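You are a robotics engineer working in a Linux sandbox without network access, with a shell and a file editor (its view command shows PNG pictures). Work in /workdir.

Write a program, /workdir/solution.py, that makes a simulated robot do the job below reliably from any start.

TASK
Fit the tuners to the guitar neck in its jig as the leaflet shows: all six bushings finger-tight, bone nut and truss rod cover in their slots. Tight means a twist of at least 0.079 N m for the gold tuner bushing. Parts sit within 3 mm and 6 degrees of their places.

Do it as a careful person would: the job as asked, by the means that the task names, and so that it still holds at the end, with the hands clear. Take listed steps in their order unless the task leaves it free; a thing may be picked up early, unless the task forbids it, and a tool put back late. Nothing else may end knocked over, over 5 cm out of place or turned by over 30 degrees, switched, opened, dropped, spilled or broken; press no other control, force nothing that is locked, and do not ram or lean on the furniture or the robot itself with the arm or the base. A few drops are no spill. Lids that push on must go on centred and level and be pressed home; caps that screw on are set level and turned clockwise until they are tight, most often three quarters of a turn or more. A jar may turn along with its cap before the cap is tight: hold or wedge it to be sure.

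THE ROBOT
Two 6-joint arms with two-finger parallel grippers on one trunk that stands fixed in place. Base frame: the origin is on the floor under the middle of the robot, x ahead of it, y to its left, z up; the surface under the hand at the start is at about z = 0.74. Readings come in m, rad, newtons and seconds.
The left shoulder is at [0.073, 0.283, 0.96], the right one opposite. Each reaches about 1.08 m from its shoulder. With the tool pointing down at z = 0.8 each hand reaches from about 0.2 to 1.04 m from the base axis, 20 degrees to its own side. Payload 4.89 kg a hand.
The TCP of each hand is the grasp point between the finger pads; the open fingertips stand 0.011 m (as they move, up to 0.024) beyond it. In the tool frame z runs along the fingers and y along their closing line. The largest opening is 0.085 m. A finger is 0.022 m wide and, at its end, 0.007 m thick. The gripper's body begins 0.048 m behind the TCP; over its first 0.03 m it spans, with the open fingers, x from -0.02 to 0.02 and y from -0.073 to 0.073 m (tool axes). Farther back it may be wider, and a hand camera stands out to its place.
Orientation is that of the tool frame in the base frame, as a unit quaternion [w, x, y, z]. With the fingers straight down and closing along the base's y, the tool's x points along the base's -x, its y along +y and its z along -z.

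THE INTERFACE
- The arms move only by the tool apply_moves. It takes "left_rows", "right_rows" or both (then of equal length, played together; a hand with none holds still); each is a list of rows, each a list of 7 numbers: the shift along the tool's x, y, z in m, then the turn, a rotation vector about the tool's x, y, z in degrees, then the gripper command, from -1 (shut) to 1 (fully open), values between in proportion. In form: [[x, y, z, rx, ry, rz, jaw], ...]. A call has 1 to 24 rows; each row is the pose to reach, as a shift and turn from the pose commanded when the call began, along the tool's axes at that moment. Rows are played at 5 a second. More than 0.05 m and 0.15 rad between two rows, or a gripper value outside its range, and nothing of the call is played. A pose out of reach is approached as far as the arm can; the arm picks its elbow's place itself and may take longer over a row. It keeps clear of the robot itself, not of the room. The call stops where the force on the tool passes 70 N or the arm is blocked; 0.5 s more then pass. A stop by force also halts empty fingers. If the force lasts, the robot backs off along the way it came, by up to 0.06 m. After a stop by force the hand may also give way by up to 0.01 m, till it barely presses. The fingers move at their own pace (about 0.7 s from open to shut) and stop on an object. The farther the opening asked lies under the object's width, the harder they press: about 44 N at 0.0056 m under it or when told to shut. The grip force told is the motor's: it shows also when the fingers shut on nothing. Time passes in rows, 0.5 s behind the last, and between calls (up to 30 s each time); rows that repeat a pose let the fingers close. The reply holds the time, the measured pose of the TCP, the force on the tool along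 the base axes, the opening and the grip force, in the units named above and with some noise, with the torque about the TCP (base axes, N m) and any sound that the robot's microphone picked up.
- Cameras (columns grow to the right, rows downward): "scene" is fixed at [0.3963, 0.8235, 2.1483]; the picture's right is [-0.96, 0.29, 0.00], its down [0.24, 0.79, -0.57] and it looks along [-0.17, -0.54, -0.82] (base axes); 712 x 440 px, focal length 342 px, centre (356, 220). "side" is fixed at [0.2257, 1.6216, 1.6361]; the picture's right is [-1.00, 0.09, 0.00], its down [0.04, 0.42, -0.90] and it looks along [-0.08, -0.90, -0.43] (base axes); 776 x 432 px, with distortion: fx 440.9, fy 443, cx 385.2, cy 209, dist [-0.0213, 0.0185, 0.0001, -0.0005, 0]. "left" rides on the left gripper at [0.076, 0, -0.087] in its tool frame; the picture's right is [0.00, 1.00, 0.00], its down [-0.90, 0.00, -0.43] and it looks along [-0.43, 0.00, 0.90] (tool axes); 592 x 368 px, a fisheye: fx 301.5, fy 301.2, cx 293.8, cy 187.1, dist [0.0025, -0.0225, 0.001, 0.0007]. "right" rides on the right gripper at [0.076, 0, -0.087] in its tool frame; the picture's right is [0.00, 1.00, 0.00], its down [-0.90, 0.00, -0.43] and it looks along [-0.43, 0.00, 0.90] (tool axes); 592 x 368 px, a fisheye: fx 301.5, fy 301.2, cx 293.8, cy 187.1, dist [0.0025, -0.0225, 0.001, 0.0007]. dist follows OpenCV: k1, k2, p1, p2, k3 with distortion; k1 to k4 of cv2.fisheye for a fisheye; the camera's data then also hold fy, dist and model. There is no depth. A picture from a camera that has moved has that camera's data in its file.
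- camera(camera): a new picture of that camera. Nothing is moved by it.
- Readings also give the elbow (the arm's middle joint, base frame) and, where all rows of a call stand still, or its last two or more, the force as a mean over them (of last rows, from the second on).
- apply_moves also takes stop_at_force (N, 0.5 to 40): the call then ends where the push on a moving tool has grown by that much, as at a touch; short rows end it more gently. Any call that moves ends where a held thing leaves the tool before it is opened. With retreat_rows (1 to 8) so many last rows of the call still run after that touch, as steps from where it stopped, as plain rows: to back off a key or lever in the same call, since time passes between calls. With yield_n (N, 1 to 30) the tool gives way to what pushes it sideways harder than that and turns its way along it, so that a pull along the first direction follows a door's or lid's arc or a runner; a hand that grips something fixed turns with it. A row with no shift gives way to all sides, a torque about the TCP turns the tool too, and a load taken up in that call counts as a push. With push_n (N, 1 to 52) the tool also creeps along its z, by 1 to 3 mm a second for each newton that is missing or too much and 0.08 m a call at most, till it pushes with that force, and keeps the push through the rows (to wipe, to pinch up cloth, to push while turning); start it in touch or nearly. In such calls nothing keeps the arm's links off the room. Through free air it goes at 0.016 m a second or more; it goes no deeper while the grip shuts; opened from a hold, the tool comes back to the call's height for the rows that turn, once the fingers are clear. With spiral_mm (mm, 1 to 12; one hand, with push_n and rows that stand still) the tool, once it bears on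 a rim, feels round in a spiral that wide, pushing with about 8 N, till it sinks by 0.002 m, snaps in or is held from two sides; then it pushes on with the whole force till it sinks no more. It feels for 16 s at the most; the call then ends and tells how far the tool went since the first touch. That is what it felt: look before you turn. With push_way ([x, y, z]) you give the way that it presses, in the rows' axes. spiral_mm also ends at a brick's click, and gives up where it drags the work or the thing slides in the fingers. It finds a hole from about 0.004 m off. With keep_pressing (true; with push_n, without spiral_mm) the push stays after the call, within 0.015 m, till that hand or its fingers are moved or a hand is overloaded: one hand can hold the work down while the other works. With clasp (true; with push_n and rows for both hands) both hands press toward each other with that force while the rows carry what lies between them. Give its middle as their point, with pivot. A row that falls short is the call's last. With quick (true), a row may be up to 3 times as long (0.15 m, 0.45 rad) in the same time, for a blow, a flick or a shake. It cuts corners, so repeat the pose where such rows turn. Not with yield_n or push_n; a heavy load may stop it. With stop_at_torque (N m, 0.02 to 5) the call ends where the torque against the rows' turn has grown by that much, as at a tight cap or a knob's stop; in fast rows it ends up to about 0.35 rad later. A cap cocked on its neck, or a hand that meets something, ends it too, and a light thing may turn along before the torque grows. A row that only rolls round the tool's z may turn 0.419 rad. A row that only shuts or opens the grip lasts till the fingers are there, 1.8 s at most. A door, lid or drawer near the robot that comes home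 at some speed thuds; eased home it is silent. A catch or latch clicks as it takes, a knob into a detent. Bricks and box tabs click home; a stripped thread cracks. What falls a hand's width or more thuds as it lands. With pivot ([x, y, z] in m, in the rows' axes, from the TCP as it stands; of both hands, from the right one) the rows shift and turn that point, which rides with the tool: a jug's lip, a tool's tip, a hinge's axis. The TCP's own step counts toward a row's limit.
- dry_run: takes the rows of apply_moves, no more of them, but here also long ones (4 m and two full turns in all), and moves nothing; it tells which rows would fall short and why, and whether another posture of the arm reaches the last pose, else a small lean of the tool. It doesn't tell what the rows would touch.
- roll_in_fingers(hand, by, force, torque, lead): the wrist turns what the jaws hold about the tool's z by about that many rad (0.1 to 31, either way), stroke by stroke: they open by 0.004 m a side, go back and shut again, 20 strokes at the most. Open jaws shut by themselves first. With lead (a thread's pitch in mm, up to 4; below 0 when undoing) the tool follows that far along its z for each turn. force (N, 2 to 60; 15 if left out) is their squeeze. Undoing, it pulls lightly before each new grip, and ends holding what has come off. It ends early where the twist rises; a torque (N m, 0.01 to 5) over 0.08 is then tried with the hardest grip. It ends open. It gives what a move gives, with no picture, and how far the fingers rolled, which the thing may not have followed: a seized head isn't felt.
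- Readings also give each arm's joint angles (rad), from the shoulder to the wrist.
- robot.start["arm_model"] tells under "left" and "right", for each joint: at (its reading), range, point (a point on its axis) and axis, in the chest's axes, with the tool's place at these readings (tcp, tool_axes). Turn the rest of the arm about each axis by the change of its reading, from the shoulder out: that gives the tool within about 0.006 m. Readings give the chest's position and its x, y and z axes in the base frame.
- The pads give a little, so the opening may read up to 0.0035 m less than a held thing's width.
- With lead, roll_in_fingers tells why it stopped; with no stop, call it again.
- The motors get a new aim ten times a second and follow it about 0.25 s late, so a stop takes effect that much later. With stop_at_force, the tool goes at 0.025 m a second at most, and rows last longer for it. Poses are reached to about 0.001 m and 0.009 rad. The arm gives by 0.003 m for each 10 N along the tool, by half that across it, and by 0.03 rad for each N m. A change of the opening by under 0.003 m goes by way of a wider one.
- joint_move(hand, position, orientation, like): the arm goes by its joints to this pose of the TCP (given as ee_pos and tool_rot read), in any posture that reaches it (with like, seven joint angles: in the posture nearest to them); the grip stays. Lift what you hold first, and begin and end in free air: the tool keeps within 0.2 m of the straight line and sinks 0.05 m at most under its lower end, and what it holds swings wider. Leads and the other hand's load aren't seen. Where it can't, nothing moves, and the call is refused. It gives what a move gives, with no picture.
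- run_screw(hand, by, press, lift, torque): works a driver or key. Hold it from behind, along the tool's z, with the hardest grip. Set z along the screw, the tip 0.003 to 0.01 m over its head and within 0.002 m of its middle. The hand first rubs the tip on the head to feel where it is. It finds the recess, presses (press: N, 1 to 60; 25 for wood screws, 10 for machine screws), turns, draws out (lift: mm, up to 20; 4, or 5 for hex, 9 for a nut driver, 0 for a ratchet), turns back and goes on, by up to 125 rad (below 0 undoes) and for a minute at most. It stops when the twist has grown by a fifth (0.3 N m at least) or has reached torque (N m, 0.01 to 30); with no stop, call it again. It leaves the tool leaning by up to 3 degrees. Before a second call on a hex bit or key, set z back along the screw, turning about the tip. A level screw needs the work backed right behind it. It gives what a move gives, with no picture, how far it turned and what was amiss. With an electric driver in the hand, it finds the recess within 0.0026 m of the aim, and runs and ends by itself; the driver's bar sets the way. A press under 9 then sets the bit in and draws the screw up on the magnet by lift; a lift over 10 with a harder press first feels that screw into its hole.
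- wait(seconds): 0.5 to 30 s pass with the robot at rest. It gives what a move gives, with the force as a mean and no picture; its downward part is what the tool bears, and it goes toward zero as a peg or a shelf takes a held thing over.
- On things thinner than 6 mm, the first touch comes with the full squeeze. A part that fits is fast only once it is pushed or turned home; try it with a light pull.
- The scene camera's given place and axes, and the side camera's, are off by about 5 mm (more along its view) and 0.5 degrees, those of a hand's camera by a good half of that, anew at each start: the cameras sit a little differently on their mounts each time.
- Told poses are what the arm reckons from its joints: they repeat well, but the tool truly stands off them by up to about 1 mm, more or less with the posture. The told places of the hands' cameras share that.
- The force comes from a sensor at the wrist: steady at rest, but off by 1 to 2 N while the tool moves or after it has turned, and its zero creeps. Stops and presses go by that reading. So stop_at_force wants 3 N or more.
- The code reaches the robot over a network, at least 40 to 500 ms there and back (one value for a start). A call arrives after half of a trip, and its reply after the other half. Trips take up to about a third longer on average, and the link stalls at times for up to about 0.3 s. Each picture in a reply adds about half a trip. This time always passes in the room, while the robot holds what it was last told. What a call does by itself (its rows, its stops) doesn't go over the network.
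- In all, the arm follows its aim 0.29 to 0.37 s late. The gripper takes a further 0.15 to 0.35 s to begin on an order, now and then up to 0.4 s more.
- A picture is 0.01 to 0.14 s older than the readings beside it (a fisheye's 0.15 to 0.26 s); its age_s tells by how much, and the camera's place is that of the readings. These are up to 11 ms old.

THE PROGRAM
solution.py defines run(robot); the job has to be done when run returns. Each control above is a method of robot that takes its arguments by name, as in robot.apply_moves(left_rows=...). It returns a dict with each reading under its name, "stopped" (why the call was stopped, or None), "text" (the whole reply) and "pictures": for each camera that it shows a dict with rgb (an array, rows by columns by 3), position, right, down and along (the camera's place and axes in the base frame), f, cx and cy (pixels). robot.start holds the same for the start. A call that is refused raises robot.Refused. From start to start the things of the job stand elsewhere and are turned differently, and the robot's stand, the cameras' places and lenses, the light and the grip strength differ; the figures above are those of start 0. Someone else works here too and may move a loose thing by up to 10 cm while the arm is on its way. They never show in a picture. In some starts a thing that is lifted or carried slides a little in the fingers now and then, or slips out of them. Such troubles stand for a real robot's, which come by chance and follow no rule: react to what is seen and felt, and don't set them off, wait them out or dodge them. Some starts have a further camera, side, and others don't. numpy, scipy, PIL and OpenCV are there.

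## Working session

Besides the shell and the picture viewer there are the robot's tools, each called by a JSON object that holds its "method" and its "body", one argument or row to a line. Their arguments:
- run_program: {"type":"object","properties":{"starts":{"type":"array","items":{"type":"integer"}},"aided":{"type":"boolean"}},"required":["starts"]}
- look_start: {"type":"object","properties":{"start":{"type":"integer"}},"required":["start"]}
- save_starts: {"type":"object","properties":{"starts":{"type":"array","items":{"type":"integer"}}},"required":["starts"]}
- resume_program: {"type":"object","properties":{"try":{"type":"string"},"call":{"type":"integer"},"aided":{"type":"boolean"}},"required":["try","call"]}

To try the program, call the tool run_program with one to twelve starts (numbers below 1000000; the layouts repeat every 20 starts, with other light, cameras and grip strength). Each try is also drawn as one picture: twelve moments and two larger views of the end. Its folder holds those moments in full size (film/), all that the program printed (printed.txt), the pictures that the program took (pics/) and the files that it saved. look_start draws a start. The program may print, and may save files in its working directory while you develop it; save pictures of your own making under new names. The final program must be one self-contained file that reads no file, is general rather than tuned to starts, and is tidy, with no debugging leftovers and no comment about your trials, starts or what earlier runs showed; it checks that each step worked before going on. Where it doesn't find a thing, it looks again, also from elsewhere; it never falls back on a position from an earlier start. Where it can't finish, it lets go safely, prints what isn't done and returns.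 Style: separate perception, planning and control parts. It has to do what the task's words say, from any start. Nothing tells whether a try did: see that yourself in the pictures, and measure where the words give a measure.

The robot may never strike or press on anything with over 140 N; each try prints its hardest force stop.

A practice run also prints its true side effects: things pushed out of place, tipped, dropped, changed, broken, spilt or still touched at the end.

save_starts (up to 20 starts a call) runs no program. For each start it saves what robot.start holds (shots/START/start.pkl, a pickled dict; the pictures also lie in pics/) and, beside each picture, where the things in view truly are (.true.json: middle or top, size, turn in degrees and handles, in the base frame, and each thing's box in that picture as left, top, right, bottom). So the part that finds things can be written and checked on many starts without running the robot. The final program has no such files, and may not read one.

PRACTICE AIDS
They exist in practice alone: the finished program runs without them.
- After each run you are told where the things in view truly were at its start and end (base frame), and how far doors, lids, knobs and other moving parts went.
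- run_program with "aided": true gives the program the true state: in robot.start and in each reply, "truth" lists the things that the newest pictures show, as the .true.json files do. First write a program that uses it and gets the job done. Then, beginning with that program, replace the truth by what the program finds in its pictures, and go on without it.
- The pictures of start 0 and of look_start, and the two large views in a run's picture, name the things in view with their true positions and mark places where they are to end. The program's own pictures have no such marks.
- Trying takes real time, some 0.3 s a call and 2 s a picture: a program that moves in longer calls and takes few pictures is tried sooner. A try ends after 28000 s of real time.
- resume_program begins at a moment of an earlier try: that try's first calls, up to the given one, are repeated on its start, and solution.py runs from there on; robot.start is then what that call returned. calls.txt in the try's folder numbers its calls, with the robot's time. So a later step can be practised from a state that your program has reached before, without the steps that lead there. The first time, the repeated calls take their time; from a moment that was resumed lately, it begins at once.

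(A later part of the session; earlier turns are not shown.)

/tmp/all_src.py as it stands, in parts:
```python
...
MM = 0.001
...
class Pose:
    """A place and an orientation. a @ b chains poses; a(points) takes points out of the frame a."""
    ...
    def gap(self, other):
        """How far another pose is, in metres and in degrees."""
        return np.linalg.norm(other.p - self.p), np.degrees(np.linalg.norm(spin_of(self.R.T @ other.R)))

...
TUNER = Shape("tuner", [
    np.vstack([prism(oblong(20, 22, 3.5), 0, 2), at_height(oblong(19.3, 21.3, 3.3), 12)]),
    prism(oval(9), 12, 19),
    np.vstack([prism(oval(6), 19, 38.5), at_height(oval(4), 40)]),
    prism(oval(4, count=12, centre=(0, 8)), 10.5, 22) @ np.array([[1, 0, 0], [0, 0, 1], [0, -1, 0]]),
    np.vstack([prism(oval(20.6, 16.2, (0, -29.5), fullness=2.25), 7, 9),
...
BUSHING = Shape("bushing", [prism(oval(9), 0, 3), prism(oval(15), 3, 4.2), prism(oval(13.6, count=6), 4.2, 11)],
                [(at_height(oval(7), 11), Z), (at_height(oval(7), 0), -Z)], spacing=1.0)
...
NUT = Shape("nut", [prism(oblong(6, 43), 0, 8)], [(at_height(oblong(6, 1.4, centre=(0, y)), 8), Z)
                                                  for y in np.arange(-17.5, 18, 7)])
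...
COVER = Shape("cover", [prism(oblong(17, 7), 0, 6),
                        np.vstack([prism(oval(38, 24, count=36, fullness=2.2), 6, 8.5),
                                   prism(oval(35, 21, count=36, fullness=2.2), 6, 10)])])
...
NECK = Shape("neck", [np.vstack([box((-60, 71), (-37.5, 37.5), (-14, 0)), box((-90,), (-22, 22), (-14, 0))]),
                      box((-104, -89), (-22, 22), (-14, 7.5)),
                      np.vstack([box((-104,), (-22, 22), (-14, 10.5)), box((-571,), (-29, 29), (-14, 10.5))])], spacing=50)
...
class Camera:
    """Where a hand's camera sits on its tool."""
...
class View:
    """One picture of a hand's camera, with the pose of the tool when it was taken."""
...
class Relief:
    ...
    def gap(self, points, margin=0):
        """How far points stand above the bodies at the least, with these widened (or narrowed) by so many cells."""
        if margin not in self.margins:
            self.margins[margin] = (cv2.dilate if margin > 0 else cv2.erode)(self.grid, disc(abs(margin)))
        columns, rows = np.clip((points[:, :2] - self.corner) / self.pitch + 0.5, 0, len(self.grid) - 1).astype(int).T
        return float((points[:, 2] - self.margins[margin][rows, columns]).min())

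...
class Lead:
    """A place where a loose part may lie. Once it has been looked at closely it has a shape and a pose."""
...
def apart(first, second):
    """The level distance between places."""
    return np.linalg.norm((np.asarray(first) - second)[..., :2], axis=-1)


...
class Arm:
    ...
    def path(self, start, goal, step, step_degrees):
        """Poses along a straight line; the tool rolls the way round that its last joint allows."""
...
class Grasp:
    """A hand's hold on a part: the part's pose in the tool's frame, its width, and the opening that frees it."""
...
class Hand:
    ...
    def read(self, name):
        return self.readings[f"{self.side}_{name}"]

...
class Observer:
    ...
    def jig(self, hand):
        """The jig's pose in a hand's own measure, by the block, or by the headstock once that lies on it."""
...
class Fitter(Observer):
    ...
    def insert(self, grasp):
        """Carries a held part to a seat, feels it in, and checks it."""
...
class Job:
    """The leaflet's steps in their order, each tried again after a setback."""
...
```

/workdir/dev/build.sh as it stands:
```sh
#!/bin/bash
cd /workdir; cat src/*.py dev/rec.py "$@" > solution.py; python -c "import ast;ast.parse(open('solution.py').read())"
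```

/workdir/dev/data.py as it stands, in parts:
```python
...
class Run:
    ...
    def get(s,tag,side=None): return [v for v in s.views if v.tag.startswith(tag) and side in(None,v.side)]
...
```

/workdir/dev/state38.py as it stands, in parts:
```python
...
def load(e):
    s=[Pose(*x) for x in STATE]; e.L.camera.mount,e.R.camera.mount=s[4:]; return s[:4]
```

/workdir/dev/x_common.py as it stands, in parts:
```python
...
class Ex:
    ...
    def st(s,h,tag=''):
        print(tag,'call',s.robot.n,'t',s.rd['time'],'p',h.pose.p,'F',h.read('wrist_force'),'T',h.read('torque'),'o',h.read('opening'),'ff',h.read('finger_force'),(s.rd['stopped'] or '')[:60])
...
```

```bash
cd /workdir; cat src/h_job.py src/i_run.py; cat dev/data.py
```

```text
# Ways to look at a place, as (bearing, tilt, off, distance) for vantage.
FROM_ABOVE, FROM_AFAR = (0, 0, 8, 0.16), (0, 0, 15, 0.32)
FROM_BOTH_SIDES = [(-50, 24, 12, 0.15), (50, 24, 12, 0.15)]
FROM_ALL_ROUND = [(-90, 0, 15, 0.16), (-70, 22, 10, 0.17), (0, -25, 25, 0.17), (20, 15, 20, 0.17), (90, 0, 15, 0.16)]


class Observer:
    """Takes the hands round the bench to look at things, and keeps the knowledge of the bench up to date."""

    def __init__(self, robot):
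        readings = dict(robot.start)
        self.left, self.right = self.hands = [Hand(robot, side, readings) for side in ("left", "right")]
        self.bench = Bench()

    def move(self, hand, goal, pace=1.0):
        """Takes a hand to a pose over everything on the bench, with the other hand out of its way."""
        other = self.left if hand is self.right else self.right
        if not other.grasp and apart(other.pose.p, other.home.p) > 0.01:
            self.park(other)
        hand.travel(goal, free_height(hand, goal, self.bench.skyline()), pace)

    def park(self, hand):
        hand.travel(hand.home, max(0.95, free_height(hand, hand.home, self.bench.skyline())))

    def hand_for(self, place):
        """The hand that reaches a place from above; the left one, on the side of the parts, if both do."""
        return next((hand for hand in self.hands if hand.arm.reaches(Pose(place + 0.1 * Z, DOWN))),
                    min(self.hands, key=lambda hand: apart(place, hand.arm.base)))

    def look_from(self, hand, tool):
        if hand.pose.p[2] > 0.95:
            hand.width = WIDEST
        self.move(hand, tool)
        return hand.look()

    def look(self, hand, target, ways):
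        """Views of a target from those of the ways that the hand can take."""
        views = []
        for way in ways:
            if tool := vantage(hand, self.bench.skyline(), target, *way):
                views.append(self.look_from(hand, tool))
        if not views:
            raise Setback(f"the {hand.side} hand has no view of the place {np.round(target, 2)}")
        return views

    def overlook(self):
        """Finds the blue block and the red tray from high up."""
        bench, views = self.bench, []
        for hand, place in ((self.left, (0.5, 0.15, 1.1)), (self.right, (0.55, -0.15, 1.1)), (self.left, (0.65, 0.3, 1.05))):
            views.append(self.look_from(hand, Pose(place, DOWN)))
            jig = find_slab(views, TABLE + 33.5 * MM, lambda rgb, _: np.subtract(*tints(rgb)) < -0.15, mm(124, 76))
            tray = find_slab(views, TABLE + 10 * MM, lambda rgb, _: tints(rgb)[0] > 0.68, mm(312, 138))
            if jig and tray:
                bench.jig, bench.tray = facing(jig, tray.p - jig.p), facing(tray, X)
                return
        raise Setback("the jig or the tray is not in sight")

    def sweep(self, hand):
        """Views from above of one hand's half of the work place."""
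        views = []
        for ahead in (-150, -10, 130):
            tool = Pose(self.bench.tray(mm(ahead, 60 if hand is self.left else -250, 230)), DOWN)
            while not hand.arm.reaches(tool):
                tool = tool.shifted(0.01 * unit(hand.home.p - tool.p))
            views.append(self.look_from(hand, tool))
        return views

    def survey(self):
        """Finds the large things, sets both cameras right by the headstock's rings, and finds leads to the parts."""
        self.overlook()
        bench, views = self.bench, self.sweep(self.left) + self.sweep(self.right)
        bench.leaflet = find_leaflet(views, bench.jig.p + 0.45 * X)
        for hand in (self.right, self.left):
            rough = bench.neck or self.find_neck(views)
            neck = fit_headstock(self.look(hand, rough.p, FROM_ALL_ROUND), rough, camera=hand.camera)
            if not neck:
                raise Setback(f"the {hand.side} camera does not make out the headstock's rings")
            bench.neck = bench.board = neck
        bench.tray = fit_slab(views, TRAY_TOP, bench.tray, rise=0.01) or bench.tray
        bench.jig = fit_slab(views, BLOCK, bench.jig, rise=0.01) or bench.jig
        bench.glance(views, bench.tray(WORK_PLACE), 0.42)

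    def find_neck(self, views):
        """The rough pose of the neck on its board, beside the jig."""
        level = Pose([*self.bench.jig.p[:2], TABLE + 38 * MM], self.bench.jig.R)
        for aside, size in ((160, (0.4, 0.25)), (0, (0.6, 0.7))):
            if neck := find_headstock(views, level @ Pose(mm(-50, aside, 0)), size, range(-20, 21, 2)):
                return neck
        raise Setback("the neck is not in sight")

    def jig(self, hand):
        """The jig's pose in a hand's own measure, by the block, or by the headstock once that lies on it."""
        bench = self.bench
        for ways in (FROM_BOTH_SIDES + [FROM_ABOVE], FROM_ALL_ROUND):
            if hand.jig:
                break
            if bench.neck_fitted:
                neck = fit_headstock(self.look(hand, bench.neck.p, ways), bench.neck, (4, 4, 4, 0, 0, 2))
                hand.jig = neck and neck @ HEADSTOCK.inverse()
            else:
                hand.jig = fit_slab(self.look(hand, bench.jig.p, ways), BLOCK, bench.jig)
        hand.jig = hand.jig or bench.jig
        return hand.jig

    def find(self, shape):
        """Follows the leads, and renews them when they give out, until a part of this shape has been seen closely."""
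        bench = self.bench
        for attempt in range(24):
            lead = bench.best_lead(shape)
            if attempt in (4, 12) or not lead:
                bench.glance(self.sweep(self.right) + self.sweep(self.left), bench.tray(WORK_PLACE), 0.42)
                continue
            place, sure = lead.place, bench.promise(lead, shape) > 0.14
            views = self.look(self.hand_for(place), place, [FROM_BOTH_SIDES[0], FROM_ABOVE, FROM_BOTH_SIDES[1]])
            bench.study(sorted(views, key=lambda view: -unit(view.pose.p - place)[2]), place)
            found = [lead for lead in bench.leads if lead.shape and apart(lead.place, place) < 0.03]
            if wanted := [lead for lead in found if lead.shape is shape]:
                return min(wanted, key=lambda lead: apart(lead.place, place))
            if not found:
                bench.setbacks.append(place)
                if sure:
                    self.look_round(place)
        raise Setback(f"no {shape.name} is in sight")

    def look_round(self, place):
        """Renews the leads round a place where a part has gone missing."""
        place = np.array([*place[:2], TABLE])
        self.bench.glance(self.look(self.hand_for(place), place, [FROM_AFAR, (0, 15, 15, 0.3)]), place, 0.16)

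    def inspect(self, hand, shape, seats, views=()):
        """The poses of parts that should be at or near seats (in the jig's frame); None for one that is not there."""
        expected = [hand.jig @ seat for seat in seats]
        centre = np.mean([pose(shape.middle) for pose in expected], axis=0)
        views = [*views, *self.look(hand, centre, FROM_BOTH_SIDES + [FROM_ABOVE] * (len(seats) > 1))]
        poses = [fit_seated(views, shape, pose) for pose in expected]
        return [hand.jig.inverse() @ pose if plausible(views, shape, pose) else None for pose in poses]


class Fitter(Observer):
    """Does the steps of the job."""

    def __init__(self, robot):
        super().__init__(robot)
        self.shunned = []  # poses of the tool in which a grasp has failed

    # ---- The small parts

    def fit(self, shape):
        """Finds a part and puts it in a seat, or else lays it on the tray, more nearly the right way up."""
        bench, lead = self.bench, self.find(shape)
        hands = sorted(self.hands, key=lambda hand: hand is not self.hand_for(lead.place))
        plan = plan_handling(bench, hands, lead, self.shunned)
        if not plan:
            bench.setbacks.append(lead.place)
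            raise Setback(f"the fingers cannot get at a {shape.name}")
        grasp, aside = plan
        if aside:
            self.pick(grasp, lead)
            self.set_down(grasp, aside)
        else:
            self.jig(grasp.hand)
            self.pick(grasp, lead)
            self.insert(grasp)

    def pick(self, grasp, lead):
        """Takes up a part, after a last look at it."""
        hand, shape, bench = grasp.hand, grasp.shape, self.bench
        hand.width = grasp.opening
        self.move(hand, grasp.tool(lead.pose).backed(HOVER))
        view = hand.look()
        pose = refine([view], shape, lead.pose, give=(1, 1, 0.1, 0.01, 0.01, 1.5))
        if agreement(view, shape, pose)[0] < 0.27:
            bench.setbacks.append(lead.place)
            raise Setback(f"the {shape.name} is not where it was")
        tool = grasp.tool(pose)
        hand.settle(tool.backed(HOVER / 2))
        blocked = hand.feel(tool.p - hand.pose.p, 5, 2 * MM) and hand.pose.gap(tool)[0] > 1.5 * MM
        if not blocked:
            hand.grip(0)
        if blocked or not hand.holds(grasp.width):
            trouble = "met something" if blocked else f"closed to {hand.opening / MM:.1f} mm"
            self.shunned.append(tool)
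            bench.setbacks.append(lead.place)
            self.let_go(hand, grasp.opening)
            raise Setback(f"the fingers {trouble} at a {shape.name}")
        hand.grasp = grasp
        bench.leads.remove(lead)
        hand.go(hand.pose.shifted(0.02 * Z), step=0.008, rest=0)

    def let_go(self, hand, opening):
        hand.grasp = None
        hand.grip(opening)
        hand.go(hand.pose.backed(HOVER), step=0.012, rest=2)

    def check_hold(self, grasp):
        """Looks how a part lies in the fingers now."""
        hand = grasp.hand
        if not hand.holds(grasp.width):
            raise Setback(f"the {grasp.shape.name} has left the fingers")
        grasp.held = fit_held(hand.look(), grasp.shape, grasp.held)

    def insert(self, grasp):
        """Carries a held part to a seat, feels it in, and checks it."""
        hand, shape, bench = grasp.hand, grasp.shape, self.bench
        relief = bench.relief(hand.jig.p)
        option = placement(grasp, hand.jig, bench.open_seats(shape), relief)
        if not option:
            raise Setback(f"the {shape.name} cannot be brought to its seat")
        _, number, seat = option
        self.move(hand, grasp.tool(hand.jig @ seat).shifted(Z * 0.03))
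        self.check_hold(grasp)
        tool = grasp.tool(hand.jig @ seat)
        short = max(shortfall(grasp, tool, relief), 0)
        if short > SEATING[shape][1] + 1 * MM or not grasp.reaches(tool):
            raise Setback(f"the {shape.name} has turned in the fingers")
        if not self.feel_in(hand, tool.shifted(Z * short), 4 * MM if shape is BUSHING else 1.5 * MM):
            raise Setback(f"the {shape.name} does not go into its seat")
        self.let_go(hand, grasp.width + 8 * MM)
        if shape in (NUT, COVER):
            self.press(hand, (hand.jig @ seat)(shape.corners[:, 2].max() * Z))
        pose, = self.inspect(hand, shape, [seat])
        if not in_seat(shape, pose, seat):
            bench.leads.append(Lead((hand.jig @ seat)(shape.middle), 1.0, shape is BUSHING))
            raise Setback(f"the {shape.name} does not sit in its seat")
        bench.filled[shape].add(number)

    def check(self, shape):
        """Looks again at all the parts of a shape in their seats; one that has come out is a loose part again."""
        hand, bench = self.hand_for(self.bench.jig.p), self.bench
        self.jig(hand)
        for number, (seat, pose) in enumerate(zip(SEATS[shape], self.inspect(hand, shape, SEATS[shape]))):
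            if not in_seat(shape, pose, seat):
                bench.filled[shape].discard(number)
                bench.leads.append(Lead(bench.jig(seat(shape.middle)), 1.0))
        if bench.open_seats(shape):
            raise Setback(f"a {shape.name} has come out of its seat")

    def feel_in(self, hand, tool, slack):
        """Lowers a held part until the tool is at a pose; where it bears on a rim, feels round for the way in."""
        hand.settle(tool.shifted(Z * 0.014))
        hand.feel(-Z * 0.016, 4, 1.2 * MM)
        for reach in mm(3, 5):
            if hand.pose.p[2] - tool.p[2] < slack:
                break
            hand.feel_round(reach)
        return hand.pose.p[2] - tool.p[2] < slack

    def press(self, hand, top):
        """Presses a part home with the shut fingertips."""
        hand.grip(0)
        tool = hand.pose.turned(swing(hand.pose.R[:, 2], -Z))
        tool = Pose(top + (fingertip(0) + 8 * MM) * Z, tool.R)
        if hand.arm.reaches(tool):
            hand.go(tool)
            hand.feel(-Z * 0.012, 8, 1 * MM)
            hand.go(hand.pose.backed(HOVER))

    def set_down(self, grasp, tool):
        """Lets a held part down on the tray, where it will be found again."""
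        hand = grasp.hand
        self.move(hand, tool.shifted(Z * 0.02))
        hand.feel(-Z * 0.0205, 4)
        place = (hand.pose @ grasp.held)(grasp.shape.middle)
        self.let_go(hand, grasp.opening)
        self.bench.leads.append(Lead(place, 1.0, grasp.shape is BUSHING))

    def recover(self):
        """After a setback: puts down what a hand still holds, and looks for what it has lost."""
        for hand in self.hands:
            grasp = hand.grasp
            if grasp and grasp.shape is NECK:
                self.return_neck(grasp)
            elif grasp and hand.holds(grasp.width):
                hand.go(hand.pose.shifted(Z * 0.02), step=0.008)
                plan = plan_set_down([grasp], hand.pose @ grasp.held, self.bench.tray, self.bench.relief(self.bench.tray.p))
                self.set_down(*plan or (grasp, self.resting_tool(grasp)))
            elif grasp:
                hand.grasp = None
                self.look_round(hand.pose.p)

    def resting_tool(self, grasp):
        """A pose of the tool, pointing down, in which it lets whatever it holds down on the middle of the tray."""
        low = max(grasp.held(grasp.shape.corners)[:, 2].max(), fingertip(grasp.width))
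        return Pose(self.bench.tray(mm(40, 0, 1) + low * Z), DOWN)

    # ---- The neck

    def fit_neck(self):
        """Lifts the neck off its board with the right hand and lowers it over the posts as the left camera guides it."""
        bench, hand = self.bench, self.right
        seat = self.jig(self.left) @ HEADSTOCK
        grasp = self.pick_neck(hand)
        self.move(hand, grasp.tool(seat).shifted(Z * HOVER), pace=0.4)
        for _ in range(3):
            if not self.guide_neck(grasp, seat.shifted(Z * HOVER)) > 0.5 * MM:
                break
        hand.feel(-Z * (HOVER + 2 * MM), 4)
        for reach in mm(0.8, 1.5, 2.5):
            if self.watch_neck(grasp).p[2] - seat.p[2] < 2 * MM:
                break
            here = hand.pose
            hand.play([here.shifted(reach * turn(Z, degrees) @ X) for degrees in range(0, 720, 45)] + [here] * 2)
            hand.feel(-Z * 0.01, 4)
        else:
            if self.watch_neck(grasp).p[2] - seat.p[2] > 2 * MM:
                raise Setback("the neck does not go down over the tuners")
        bench.neck, bench.neck_fitted = seat, True
        self.let_go(hand, grasp.opening)
        self.left.jig = self.right.jig = None
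        self.jig(self.right)
        bench.jig = self.jig(self.left)
        bench.neck = bench.jig @ HEADSTOCK
        if np.any(np.greater(bench.neck.gap(seat), (2.5 * MM, 3))):
            raise Setback("the neck does not lie in its place on the jig")

    def pick_neck(self, hand):
        bench = self.bench
        neck = fit_headstock(self.look(hand, bench.neck.p, FROM_BOTH_SIDES), bench.neck)
        if not neck:
            bench.neck = self.find_neck(self.sweep(hand))
            raise Setback("the neck is not where it was")
        bench.neck, grasp = neck, Grasp(hand, NECK, Pose(mm(-270, 0, 6), DOWN).inverse(), 50 * MM, 80 * MM)
        hand.width = grasp.opening
        self.move(hand, grasp.tool(neck).backed(0.05))
        blocked = hand.feel(-Z * 0.05, 6, 3 * MM)
        if not blocked:
            hand.grip(0)
        if blocked or not hand.holds(grasp.width):
            self.let_go(hand, grasp.opening)
            raise Setback("the fingers have missed the neck")
        hand.grasp, bench.neck = grasp, None
        hand.go(hand.pose.shifted(0.03 * Z), step=0.006)
        return grasp

    def watch_neck(self, grasp):
        """Measures the held neck: its headstock by the left camera, its middle by the fingers that hold it."""
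        tool = grasp.hand.pose
        if not grasp.hand.holds(grasp.width):
            raise Setback("the neck has left the fingers")
        expected = tool @ grasp.held
        self.bench.neck = expected
        views = self.look(self.left, expected.p, [(-20, 10, 15, 0.17), (60, 20, 12, 0.17)])
        self.bench.neck = None
        neck = fit_headstock(views, expected, (9, 9, 9, 2, 3, 3))
        if not neck and (rough := find_headstock(views, expected, (0.25, 0.2), range(-6, 7, 2))):
            neck = fit_headstock(views, rough, (9, 9, 20, 2, 5, 3))
        if not neck:
            raise Setback("the headstock of the held neck is not in sight")
        along = unit(neck.p - tool.backed(-6 * MM).p)
        across = unit(tool.R[:, 1] - along * (tool.R[:, 1] @ along))
        neck = Pose(neck.p, np.column_stack([along, across, np.cross(along, across)]))
        grasp.held = tool.inverse() @ neck
        return neck

    def guide_neck(self, grasp, goal):
        """Brings the held neck to a pose. Returns how far off its headstock was."""
        neck = self.watch_neck(grasp)
        grasp.hand.settle(grasp.tool(goal))
        return neck.gap(goal)[0]

    def return_neck(self, grasp):
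        """Lays the held neck back on its board."""
        hand, bench = grasp.hand, self.bench
        self.park(self.left)
        if hand.holds(grasp.width):
            hand.go(hand.pose.shifted(Z * HOVER), step=0.004)
            self.move(hand, grasp.tool(bench.board).shifted(Z * 0.02), pace=0.4)
            hand.feel(-Z * 0.025, 4)
        bench.neck = hand.pose @ grasp.held
        self.let_go(hand, grasp.opening)

    # ---- The bushings

    def tighten(self, number):
        """Turns a bushing on its post until it is down on the headstock and takes the torque."""
        seat = SEATS[BUSHING][number]
        hand, tight = self.hand_for(self.bench.jig(seat.p)), False
        self.jig(hand)
        height = THREAD
        for _ in range(5):
            pose, = self.inspect(hand, BUSHING, [seat.shifted(Z * (height - THREAD))])
            if not pose or apart(pose.p, seat.p) > 2.5 * MM:
                self.bench.filled[BUSHING].discard(number)
                self.bench.leads.append(Lead(self.bench.jig(seat.p), 1.0, True))
                raise Setback("a bushing is not on its post")
            height = float(np.clip(pose.p[2] - seat.p[2] + THREAD, 0, THREAD))
            if tight and height < 1.5 * MM:
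                return
            self.reach_for_hexagon(hand, hand.jig @ upright([*pose.p[:2], seat.p[2] + height - THREAD], pose.yaw))
            if tight:
                hand.twist(-7.0, 0.3)
            left = height / PITCH * 2 * np.pi + 6 + 7 * tight
            tight = False
            while left > 0 and not tight:
                tight, left = hand.twist(min(left, 30.0), TORQUE), left - 30.0
            tight = tight and hand.twist(1.0, TORQUE)
            self.let_go(hand, 22 * MM)
            height = 0.0
        raise Setback("a bushing does not tighten")

    def reach_for_hexagon(self, hand, pose):
        tools = [pose @ Pose((5.5 * MM + fingertip(12 * MM)) * Z, turn(Z, yaw) @ DOWN) for yaw in range(0, 360, 60)]
        tool = min(tools, key=lambda tool: abs(hand.arm.posture(tool)[1]))
        hand.width = 22 * MM
        self.move(hand, tool.backed(0.02))
        hand.settle(tool.backed(0.02))
        if hand.feel(-Z * 0.02, 5, 2 * MM):
            self.let_go(hand, 22 * MM)
            raise Setback("the fingers met something at a bushing on its post")
        hand.settle(tool)


# ======================================================================================================================
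# The job
# ======================================================================================================================

class Job:
    """The leaflet's steps in their order, each tried again after a setback."""

    def __init__(self, robot):
        self.fitter = Fitter(robot)
        self.bench, self.tight = self.fitter.bench, set()

    def steps(self):
        """Each step's name, whether it is done, an action that takes it further, and how many setbacks it may have."""
        bench, fitter = self.bench, self.fitter
        return [("the look over the bench", lambda: bool(bench.leads), fitter.survey, 3),
                ("the tuners", lambda: not bench.open_seats(TUNER), self.fit_tuner, 14),
                ("the neck", lambda: bench.neck_fitted, fitter.fit_neck, 5),
                ("the bushings", lambda: len(self.tight) == len(HOLES), self.fit_bushing, 16),
                ("the bone nut", lambda: not bench.open_seats(NUT), lambda: fitter.fit(NUT), 7),
                ("the truss rod cover", lambda: not bench.open_seats(COVER), lambda: fitter.fit(COVER), 7)]

    def fit_tuner(self):
        self.fitter.fit(TUNER)
        if not self.bench.open_seats(TUNER):
            self.fitter.check(TUNER)

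    def fit_bushing(self):
        loose = self.bench.filled[BUSHING] - self.tight
        if not loose:
            self.fitter.fit(BUSHING)
        for number in loose:
            self.fitter.tighten(number)
            self.tight.add(number)

    def do(self, name, done, action, setbacks):
        """Repeats an action until its step is done. Tells whether it is."""
        for _ in range(40):
            if done() or setbacks < 0:
                break
            try:
                self.fitter.recover()
                action()
            except Setback as setback:
                setbacks -= 1
                print(f"Setback with {name}: {setback}")
        return done()

    def finish(self):
        """Puts down what is still held and takes the hands clear."""
        for action in (self.fitter.recover, *(functools.partial(self.fitter.park, hand) for hand in self.fitter.hands)):
            try:
                action()
            except Setback as setback:
                print(f"Setback in clearing the hands: {setback}")

    def run(self):
        steps = self.steps()
        left = list(itertools.dropwhile(lambda step: self.do(*step), steps))
        self.finish()
        print("Not done: " + ", ".join(step[0] for step in left) if left else "All is fitted.")


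def run(robot):
    Job(robot).run()
import pickle,glob,sys,os,re,time
sys.path.insert(0,'/workdir')
def load_src():
    g={}
    src=''.join(open(f).read() for f in sorted(glob.glob('/workdir/src/*.py')))
    open('/tmp/all_src.py','w').write(src)
    exec(compile(src,'/tmp/all_src.py','exec'),g); return g
globals().update(load_src())
np.set_printoptions(precision=3,suppress=True,linewidth=220)
def rpose(d,h):
    q=d[h+'_tool_rot']; return Pose(d[h+'_ee_pos'],Rotation.from_quat([*q[1:],q[0]]).as_matrix())
class Run:
    def __init__(s,folder):
        s.folder=folder; s.log=pickle.load(open(folder+'/log.pkl','rb')); s.start=int(folder.split('start')[-1])
        files=sorted([f for f in glob.glob(folder+'/pics/*.png') if not os.path.basename(f).startswith('000_')],key=lambda f:int(os.path.basename(f).split('_')[0]))
        files=files[-len(s.log):] if len(files)>len(s.log) else files
        s.cams={}; s.views=[]
        for d,f in zip(s.log,files):
            h=d['side']; pic=dict(d['pic'],rgb=cv2.imread(f)[:,:,::-1].copy()); t=rpose(d,h)
            if h not in s.cams: s.cams[h]=Camera(pic,t)
            v=View(pic,t,d[h+'_opening'],s.cams[h]); v.tag=d['tag']; v.side=h; v.truth=d['truth']; v.file=f; v.d=d; s.views.append(v)
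        c=folder+'/cal.pkl'
        if os.path.exists(c):
            for h,(p,R) in pickle.load(open(c,'rb')).items():
                if h in s.cams: s.cams[h].mount=Pose(p,R)
    def get(s,tag,side=None): return [v for v in s.views if v.tag.startswith(tag) and side in(None,v.side)]
    def things(s,views=None):
        T={}
        for v in views or s.get('survey')+s.get('block')+s.get('calib'):
            for t in v.truth or []: T[(t['name'],tuple(t['centre']))]=t
        return list(T.values())
    def thing(s,key):
        r=[t for t in s.things(s.views) if key in t['name']]; return r[0] if r else None
SETS=sorted(glob.glob('/workdir/runs/00[789]_start*'),key=lambda f:int(f.split('start')[-1]))
def montage(ims,cols,out='/workdir/tmp/a.png',scale=1):
    ims=[cv2.resize(i,None,fx=scale,fy=scale,interpolation=cv2.INTER_CUBIC) if scale!=1 else i for i in ims]
    ims=[np.dstack([i]*3) if i.ndim==2 else i for i in ims]
    H=max(i.shape[0] for i in ims)+2; W=max(i.shape[1] for i in ims)+2
    ims=[np.pad(np.clip(i,0,255).astype(np.uint8),((0,H-i.shape[0]),(0,W-i.shape[1]),(0,0))) for i in ims]
    while len(ims)%cols: ims.append(np.zeros_like(ims[0]))
    cv2.imwrite(out,np.vstack([np.hstack(ims[i:i+cols]) for i in range(0,len(ims),cols)])[:,:,::-1])
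def label(im,text):
    im=np.ascontiguousarray(np.clip(im,0,255).astype(np.uint8)); cv2.putText(im,text,(2,11),0,0.4,(0,255,255),1); return im
def crop(v,p,r=40):
    u=np.round(v.project(np.array(p))).astype(int); im=np.pad(v.rgb,((r,r),(r,r),(0,0))); u=np.clip(u,0,[591,367])
    return im[u[1]:u[1]+2*r,u[0]:u[0]+2*r]
def overlay(v,shape,pose,r=None,scale=3,text='',extra=()):
    c=v.project(pose(shape.middle)); r=r or int(shape.radius*v.focal[0]/np.linalg.norm(pose.p-v.pose.p)*1.25)+3
    u=np.clip(np.round(c).astype(int),0,[591,367]); im=np.pad(v.rgb,((r,r),(r,r),(0,0)))[u[1]:u[1]+2*r,u[0]:u[0]+2*r]
    im=cv2.resize(im,None,fx=scale,fy=scale,interpolation=cv2.INTER_CUBIC); im=np.ascontiguousarray((255*(im/255.)**0.8).astype(np.uint8))
    for (sh,po),col in zip([(shape,pose),*extra],[(0,255,255),(255,0,255),(0,255,0)]*9):
        _,px,_,_=trace(v,sh,po)
        for q in (px-u+r+0.5)*scale-0.5:
            x,y=np.round(q).astype(int)
            if 0<=x<im.shape[1] and 0<=y<im.shape[0]: im[y,x]=col
    return label(im,text)
SH={'tuner':TUNER,'bushing':BUSHING,'nut':NUT,'cover':COVER}
def pairs(r):
    for a,b in zip(r.views,r.views[1:]):
        if a.tag.startswith('top') and b.tag.startswith('pre'):
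            _,k,x,y=a.tag.split(); c=np.array([float(x),float(y)])
            ts=[t for t in b.truth if t['name'].endswith(k) and np.linalg.norm(t['centre'][:2]-c)<0.004]
            if ts: yield k,ts[0],a,b
def yawerr(k,pose,t):
    if k=='tuner': return (pose.yaw-t['yaw']+180)%360-180
    p=60 if k=='bushing' else 180
    return (pose.yaw-t['yaw']+p/2)%p-p/2
```

```bash
cd /workdir; cat dev/state38.py | head -30; cat dev/x7.py; ls runs | tail -5; ls runs/019*; head -20 runs/019*/calls.txt; cat runs/019*/printed.txt | head
```

```text
STATE=[([0.4898887059668497, -0.005382288619313082, 0.7777419455356092], [[-0.0005248781962278914, -0.99999986225143, 0.0], [0.99999986225143, -0.0005248781962278914, 0.0], [0.0, 0.0, 1.0]]), ([0.6498379468379399, -0.005407322861352818, 0.7733269244869101], [[-0.0002109556024899335, -0.9999999777485541, 7.906164321451948e-07], [0.9999999777154367, -0.00021095559601809735, 8.17697345410187e-06], [-8.17680648719288e-06, 7.923413928930329e-07, 0.999999999966256]]), ([0.4908183241285019, -0.005754917430170675, 0.7779507006610181], [[-0.0010441242203599055, -0.9999994549021577, 0.0], [0.9999994549021577, -0.0010441242203599055, 0.0], [0.0, 0.0, 1.0]]), ([0.6506996425384484, -0.005513655521142499, 0.7737673466442828], [[-0.00010097504953914068, -0.9999999948909958, 4.695494690349399e-06], [0.9999999948383244, -0.00010097510252849476, -1.1286278946333212e-05], [1.1286753016707056e-05, 4.694355033534535e-06, 0.9999999999252861]]), ([0.07552343795852762, 0.0011156664536697083, -0.08567813941300875], [[0.0013807978046893462, -0.9009251017259224, -0.4339724121157467], [0.9999923007435814, -0.00035004997836751337, 0.003908441962182902], [-0.003673125505842706, -0.43397446761894826, 0.9009176819243082]]), ([0.07629703930915097, 0.0016272114402618987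, -0.08547533405783762], [[-0.0028472205392486645, -0.9017924640384084, -0.4321599763267491], [0.9999959348328371, -0.002634077123705587, -0.0010917671483090332], [-0.00015379532059363606, -0.432161328026053, 0.9017962978997848]])]
def load(e):
    s=[Pose(*x) for x in STATE]; e.L.camera.mount,e.R.camera.mount=s[4:]; return s[:4]
def run(robot):
    import time
    e=Ex(robot); L,R=e.L,e.R; nR,bR,nL,bL=load(e); n=upright([0.6502,-0.0057,0.796],90.06)
    t0=time.time()
    L.width=0.021; L.go(L.pose.shifted(Z*0.05),step=0.02)
    def snd(): return [l for l in e.rd['text'].split('\n') if any(w in l for w in('sound','click','heard','thud'))]
    def press(p,tag):
        L.grip(0); g=Pose(p+Z*0.03,L.pose.R); L.go(g,step=0.02); L.feel(-Z*0.012,4,1*MM); e.st(L,'touch')
        for F in (8,15,25):
            L.play([L.pose]*6,push_n=F); e.st(L,'push%d'%F); print(snd())
        L.go(L.pose.shifted(Z*0.05),step=0.02,rest=2); e.shot(L,tag); e.show(tag)
    P=upright([0.466,0.223,0.754],-1); G=Pose(mm(0,0,4)+Z*fingertip(0.043),DOWN)
    L.width=0.056; L.travel((P@G).shifted(Z*0.05),0.87); e.shot(L,'pre'); L.go(P@G,step=0.02); L.settle(P@G); L.grip(0); e.st(L,'grip')
    L.go(L.pose.shifted(Z*0.06),step=0.025); e.shot(L,'held'); e.show('nut')
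    goal=n@upright(mm(-101,0,4),180)@G
    L.travel(goal.shifted(Z*0.04),0.87); L.go(goal.shifted(Z*0.012),step=0.02); L.settle(goal.shifted(Z*0.012)); e.shot(L,'over'); e.show('nut'); print('goal',goal.p)
    L.feel(-Z*0.016,4,1*MM); e.st(L,'in'); print(snd()); e.shot(L,'in'); e.show('nut')
    L.grip(0.054); L.go(L.pose.shifted(Z*0.03),step=0.02,rest=2); e.shot(L,'nut'); e.show('nut')
    press(n(mm(-101,0,13)),'nut')
    P=upright([0.468,0.118,0.75],-142+180); G=Pose(mm(0,0,5)+Z*fingertip(0.024),DOWN)
    L.width=0.036; L.travel((P@G).shifted(Z*0.05),0.87); e.shot(L,'pre'); L.go(P@G,step=0.02); L.settle(P@G); L.grip(0); e.st(L,'grip')
    L.go(L.pose.shifted(Z*0.06),step=0.025); e.shot(L,'held'); e.show('cover')
    goal=n@upright(mm(-69,0,-6),0)@G
    L.travel(goal.shifted(Z*0.04),0.87); L.go(goal.shifted(Z*0.012),step=0.02); L.settle(goal.shifted(Z*0.012)); e.shot(L,'over'); e.show('cover'); print('goal',goal.p)
    L.feel(-Z*0.016,4,1*MM); e.st(L,'in'); print(snd()); e.shot(L,'in'); e.show('cover')
    L.grip(0.034); L.go(L.pose.shifted(Z*0.03),step=0.02,rest=2); e.shot(L,'cover'); e.show('cover')
    press(n(mm(-69,0,4)),'cover')
    print('real',time.time()-t0)
015_start38
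016_start38
017_start38
018_start38
019_start38
calls.txt
film
film.png
log.pkl
pics
printed.txt
solution.py
1 2.5 s apply_moves
2 5.0 s apply_moves
3 5.2 s camera
4 7.8 s apply_moves
5 7.9 s camera
6 9.7 s apply_moves
7 9.8 s camera
8 11.6 s apply_moves
9 11.7 s camera
10 14.3 s apply_moves
11 14.4 s camera
12 17.0 s apply_moves
13 17.1 s camera
14 19.8 s apply_moves
15 19.9 s camera
16 22.5 s apply_moves
17 22.6 s camera
18 26.3 s apply_moves
19 29.8 s apply_moves
20 29.9 s camera
grip call 8 t 547.3 p [0.4657 0.2236 0.779 ] F [0.1, -0.2, 1.3] T [0.04, 0.03, 0.0] o 0.0429 ff 36.2 
   T d bone nut [0.467, 0.223, 0.818] -1.0 0 [0.814, 0.823]
   T d bone nut [0.65, -0.108, 0.817] -90.0 0 [0.813, 0.822]
goal [ 0.6503 -0.1067  0.8255]
in call 17 t 559.2 p [ 0.6502 -0.1066  0.8319] F [-1.0, 0.4, 1.3] T [-0.05, -0.13, 0.01] o 0.0429 ff 36.8 stopped in row 9 (left hand): the force on the tool changed 
[]
   T d bone nut [0.649, -0.108, 0.812] -90.0 0 [0.807, 0.816]
   T d bone nut [0.65, -0.105, 0.805] -90.0 37 [0.8, 0.811]
touch call 24 t 568.4 p [ 0.6506 -0.1069  0.8339] F [0.1, 0.4, 0.4] T [-0.01, 0.08, 0.0] o 0.0 ff 29.7 stopped in row 9 (left hand): the force on the tool changed 
push8 call 25 t 570.4 p [ 0.6509 -0.1069  0.8337] F [-0.8, 2.0, 7.8] T [-0.03, 0.17, -0.01] o 0.0 ff 27.0 
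```

```bash
cd /workdir; cat > dev/rec.py <<'EOF'

# ---------------- development only ----------------
import pickle, io, base64, time as _time, traceback as _tb
np.set_printoptions(precision=4,suppress=True,linewidth=200)
_T=open('trace.txt','w',buffering=1)
class Rec:
    def __init__(s,robot):
        s._r=robot; s.start=dict(robot.start); s.start['pictures']=dict(s.start.get('pictures',{})); s.n=0
        for h in('left','right'):
            if h not in s.start['pictures']: s.start['pictures'][h]=robot.camera(camera=h)['pictures'][h]; s.n+=1
        s.Refused=robot.Refused; s.last=dict(robot.start); s.tag=''; s.truth=robot.start.get('truth'); s.f=open('log.pkl','wb'); s.depth=0; s.pics=0
    def say(s,*a):
        print('%7.1f #%-4d'%(s.last['time'],s.n),' '*s.depth,*a,file=_T)
    def __getattr__(s,name):
        f=getattr(s._r,name)
        def g(**kw):
            r=f(**kw); s.n+=1
            if name=='camera':
                d={k:v for k,v in s.last.items() if k not in('pictures','arm_model','text','truth')}
                s.pics+=1
                d.update(side=kw['camera'],tag=s.tag,truth=r.get('truth'),call=s.n,pic={k:v for k,v in r['pictures'][kw['camera']].items() if k!='rgb'},mount=(lambda m:(m.p,m.R))(getattr(s.job.fitter,kw['camera']).camera.mount))
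                s.truth=r.get('truth'); pickle.dump(d,s.f); s.f.flush(); s.say('. camera',kw['camera'],'view',s.pics-1)
            elif name!='dry_run':
                s.last=r; h=kw.get('hand') or ('left' if 'left_rows' in kw else 'right')
                notes=[l for l in r['text'].split('\n') if any(w in l for w in('reach','short','sound','heard','thud','spiral','rolled','slid','left the'))]
                opt={k:v for k,v in kw.items() if 'rows' not in k and v is not False and k!='push_way'}
                s.say('.',name,h,len(kw.get(h+'_rows',[])),opt or '','p',np.array(r[h+'_ee_pos']),'F',r[h+'_wrist_force'],'o %.4f'%r[h+'_opening'],r['stopped'] or '',*notes)
            return r
        return g
_SH={s.name:s for s in(TUNER,BUSHING,NUT,COVER,NECK)}
def _fmt(x):
    if isinstance(x,Pose): return 'P(%s yaw %.1f tilt %.1f)'%(x.p,x.yaw,x.tilt)
    if isinstance(x,Shape): return x.name
    if isinstance(x,Hand): return x.side
    if isinstance(x,Lead): return 'Lead(%s %s s%.2f g%d)'%(x.shape.name if x.shape else None,_fmt(x.pose) if x.shape else x.place,x.strength,x.golden)
    if isinstance(x,Grasp): return 'Grasp(%s %s held %s z%s w%.1f o%.1f c%.2f)'%(x.hand.side,x.shape.name,x.held.p/MM,x.held.R[:,2].round(2),x.width/MM,x.opening/MM,x.cost)
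    if isinstance(x,View): return 'V'
    if isinstance(x,(list,tuple)): return '['+', '.join(map(_fmt,x))+']'
    if isinstance(x,(Relief,Bench,Camera)): return '_'
    if isinstance(x,float): return '%.4f'%x
    return str(x)
_R=[None]
def _truth(place,r=0.03):
    T=_R[0].truth or []
    return ['%s %s yaw %s tilt %s'%(t['name'],np.array(t['centre']),t.get('yaw'),t.get('tilt')) for t in T if apart(t['centre'],place)<r and any(k in t['name'] for k in('tuner','bushing','bone','cover','neck')) and 'jig' not in t['name']]
def _wrap(owner,name,method=True,post=None,quiet=False):
    f=owner[name] if isinstance(owner,dict) else getattr(owner,name)
    def g(*a,**k):
        R=_R[0]; t=_time.process_time(); args=', '.join(map(_fmt,a[1 if method else 0:]))
        if not quiet: R.say('>',name,args)
        R.depth+=2; old=R.tag; R.tag=old+'/'+name
        try: r=f(*a,**k)
        except Setback as e:
            R.depth-=2; R.tag=old; R.say('!',name,e); raise
        R.depth-=2; R.tag=old
        if r is not None or quiet: R.say('<',name,args if quiet else '','=',_fmt(r),'cpu %.1f'%(_time.process_time()-t))
        if post: post(R,r,*a)
        return r
    if isinstance(owner,dict): owner[name]=g
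    else: setattr(owner,name,g)
def _post_find(R,r,*a): R.say('  middle',r.place,'TRUTH',_truth(r.place,0.015))
def _post_inspect(R,r,self,hand,shape,seats,*a):
    for p,s in zip(r,seats):
        R.say('  off',p and (p(shape.middle)-s(shape.middle))/MM,p and 'deg %.1f tilt %.1f'%(p.gap(s)[1],p.tilt),'seat',(hand.jig@s)(shape.middle),'TRUTH',[t for t in _truth(hand.jig(s.p),0.015) if t.split(' [')[0].endswith(shape.name) or shape.name+' ' in t and (shape is BUSHING or 'bushing' not in t)])
def _post_survey(R,r,self):
    b=self.bench; R.say('jig',_fmt(b.jig),'tray',_fmt(b.tray),'neck',_fmt(b.neck),'leaflet',len(b.leaflet))
    for l in b.leads[:24]: R.say('  ',_fmt(l))
def _post_study(R,r,self,views,place):
    for l in self.leads:
        if apart(l.place,place)<0.06: R.say('  ',_fmt(l))
for _n in 'overlook sweep find_neck jig look_round fit pick let_go check_hold insert check feel_in press set_down fit_neck pick_neck watch_neck guide_neck return_neck tighten reach_for_hexagon park'.split():
    if hasattr(Fitter,_n): _wrap(Fitter,_n)
_wrap(Fitter,'find',post=_post_find); _wrap(Fitter,'inspect',post=_post_inspect); _wrap(Fitter,'survey',post=_post_survey); _wrap(Bench,'study',post=_post_study)
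for _n in 'plan_handling fit_held fit_headstock plausible locate'.split(): _wrap(globals(),_n,method=False,quiet=True)
class _P(pickle.Pickler):
    def persistent_id(s,o):
        if isinstance(o,Shape): return 'S'+o.name
        if isinstance(o,Hand): return 'H'+o.side
        if isinstance(o,type) and o.__module__==Pose.__module__: return 'C'+o.__name__
class _U(pickle.Unpickler):
    def persistent_load(s,i): return _SH[i[1:]] if i[0]=='S' else getattr(s.job.fitter,i[1:]) if i[0]=='H' else globals()[i[1:]]
def _state(job):
    f=job.fitter; b=io.BytesIO()
    _P(b).dump(dict(bench=f.bench.__dict__,shunned=f.shunned,tight=job.tight,hands={h.side:{k:v for k,v in h.__dict__.items() if k not in('robot','readings')} for h in f.hands}))
    return b.getvalue()
RESUME=None; SHORT=False; STOP=None
def run(robot):
    R=_R[0]=Rec(robot); t0=_time.time()
    if RESUME:
        u=_U(io.BytesIO(base64.b64decode(RESUME))); global Arm
        keep=Arm
        class Arm:
            def __init__(s,*a): pass
        job=u.job=Job(R); Arm=keep; st=u.load()
        job.bench.__dict__.update(st['bench']); job.fitter.shunned=st['shunned']; job.tight=st['tight']
        for h in job.fitter.hands: h.__dict__.update(st['hands'][h.side])
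        R.n=RESUME_N+R.n
    else: job=Job(R)
    R.job=job; rec=job.fitter.recover; cp=open('states.pkl','wb')
    def recover():
        pickle.dump((R.n,_state(job)),cp); cp.flush(); R.say('CHECKPOINT',R.n,{s.name:len(v) for s,v in job.bench.filled.items()})
        if STOP and STOP(job): raise StopIteration
        rec()
    job.fitter.recover=recover
    if SHORT:
        tighten=job.fitter.tighten
        job.fitter.tighten=lambda n: tighten(n) if len(job.tight)<SHORT-1 else None
    try: job.run()
    except StopIteration: print('stopped early')
    except Exception: _tb.print_exc(file=_T); print(_tb.format_exc()[-1500:])
    print('sim %.0f s, calls %d, pics %d, cpu %.0f, real %.0f'%(R.last['time'],R.n,R.pics,_time.process_time(),_time.time()-t0))
EOF
cat > dev/resume.py <<'EOF'
"""resume.py folder call -> writes /tmp/res.py"""
import sys,pickle,base64
f=open(sys.argv[1]+'/states.pkl','rb'); S={}
while True:
    try: n,s=pickle.load(f); S[n]=s
    except EOFError: break
n=int(sys.argv[2]); open('/tmp/res.py','w').write('RESUME=%r\nRESUME_N=%d\n'%(base64.b64encode(S[n]).decode(),n)); print(list(S))
EOF
echo "SHORT=2" > /tmp/short.py; dev/build.sh /tmp/short.py; python - <<'EOF'
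import re
s=open('/workdir/dev/data.py').read()
s=s.replace("s.folder=folder; s.log=pickle.load(open(folder+'/log.pkl','rb')); s.start=int(folder.split('start')[-1])",
"""s.folder=folder; s.start=int(folder.split('start')[-1]); s.log=[]; f=open(folder+'/log.pkl','rb')
        while True:
            try: x=pickle.load(f)
            except EOFError: break
            s.log+=x if isinstance(x,list) else [x]""")
s=s.replace("v=View(pic,t,d[h+'_opening'],s.cams[h]);","cam=s.cams[h]\n            if 'mount' in d: cam=Camera(pic,t); cam.mount=Pose(*d['mount'])\n            v=View(pic,t,d[h+'_opening'],cam);")
open('/workdir/dev/data.py','w').write(s)
EOF
cd /tmp && python -c "
import sys; sys.path.insert(0,'/workdir'); import solution; print('ok')"
```

```text
ok
```

{"method": "run_program", "body": {
  "starts": [38],
  "aided": true
}}

```text
start 38: the program ran to its end; ended at 1029 s after 537 calls; force stops 0; side effects: none; picture: runs/020_start38/film.png
truly, at the start (base frame, m): maple guitar neck middle [0.49, -0.256, 0.776], turned -90.0 degrees; tuner middle [0.784, 0.298, 0.76], turned -85.0 degrees; tuner middle [0.562, 0.3, 0.76], turned 82.0 degrees; tuner middle [0.697, 0.256, 0.77], turned -105.0 degrees; tuner middle [0.806, 0.224, 0.76], turned -154.0 degrees; tuner middle [0.507, 0.206, 0.77], turned -121.0 degrees; tuner middle [0.755, 0.094, 0.76], turned 81.0 degrees; slotted bone nut middle [0.464, 0.223, 0.758], turned 0.0 degrees; cream truss rod cover middle [0.468, 0.118, 0.755], turned -141.0 degrees; gold tuner bushing middle [0.518, 0.105, 0.745], turned -96.0 degrees; gold tuner bushing middle [0.817, 0.145, 0.745], turned 50.0 degrees; gold tuner bushing middle [0.651, 0.301, 0.745], turned 130.0 degrees; gold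 tuner bushing middle [0.419, 0.003, 0.745], turned -2.0 degrees; gold tuner bushing middle [0.558, 0.088, 0.745], turned -23.0 degrees; gold tuner bushing middle [0.525, 0.34, 0.745], turned -19.0 degrees; red tuner board middle [0.6, 0.187, 0.749], turned -90.0 degrees
truly, at the end (base frame, m): maple guitar neck middle [0.651, -0.256, 0.794], turned -90.0 degrees; tuner middle [0.616, -0.006, 0.789], turned -90.0 degrees; tuner middle [0.685, -0.006, 0.789], turned 90.0 degrees; tuner middle [0.616, -0.044, 0.789], turned -90.0 degrees; tuner middle [0.616, 0.032, 0.789], turned -90.0 degrees; tuner middle [0.684, -0.044, 0.789], turned 87.0 degrees; tuner middle [0.685, 0.032, 0.789], turned 90.0 degrees; slotted bone nut middle [0.65, -0.106, 0.805], turned -90.0 degrees; cream truss rod cover middle [0.651, -0.075, 0.795], turned 91.0 degrees; gold tuner bushing middle [0.63, -0.044, 0.804], turned 150.0 degrees; gold tuner bushing middle [0.672, 0.032, 0.804], turned 45.0 degrees; gold tuner bushing middle [0.671, -0.044, 0.798], turned 53.0 degrees; gold tuner bushing middle [0.63, 0.032, 0.804], turned -32.0 degrees; gold tuner bushing middle [0.672, -0.006, 0.804], turned -91.0 degrees; gold tuner bushing middle [0.63, -0.006, 0.804], turned -30.0 degrees; neck board middle [0.49, -0.262, 0.752], turned -90.0 degrees
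All is fitted.
sim 1029 s, calls 537, pics 150, cpu 32, real 1590
```

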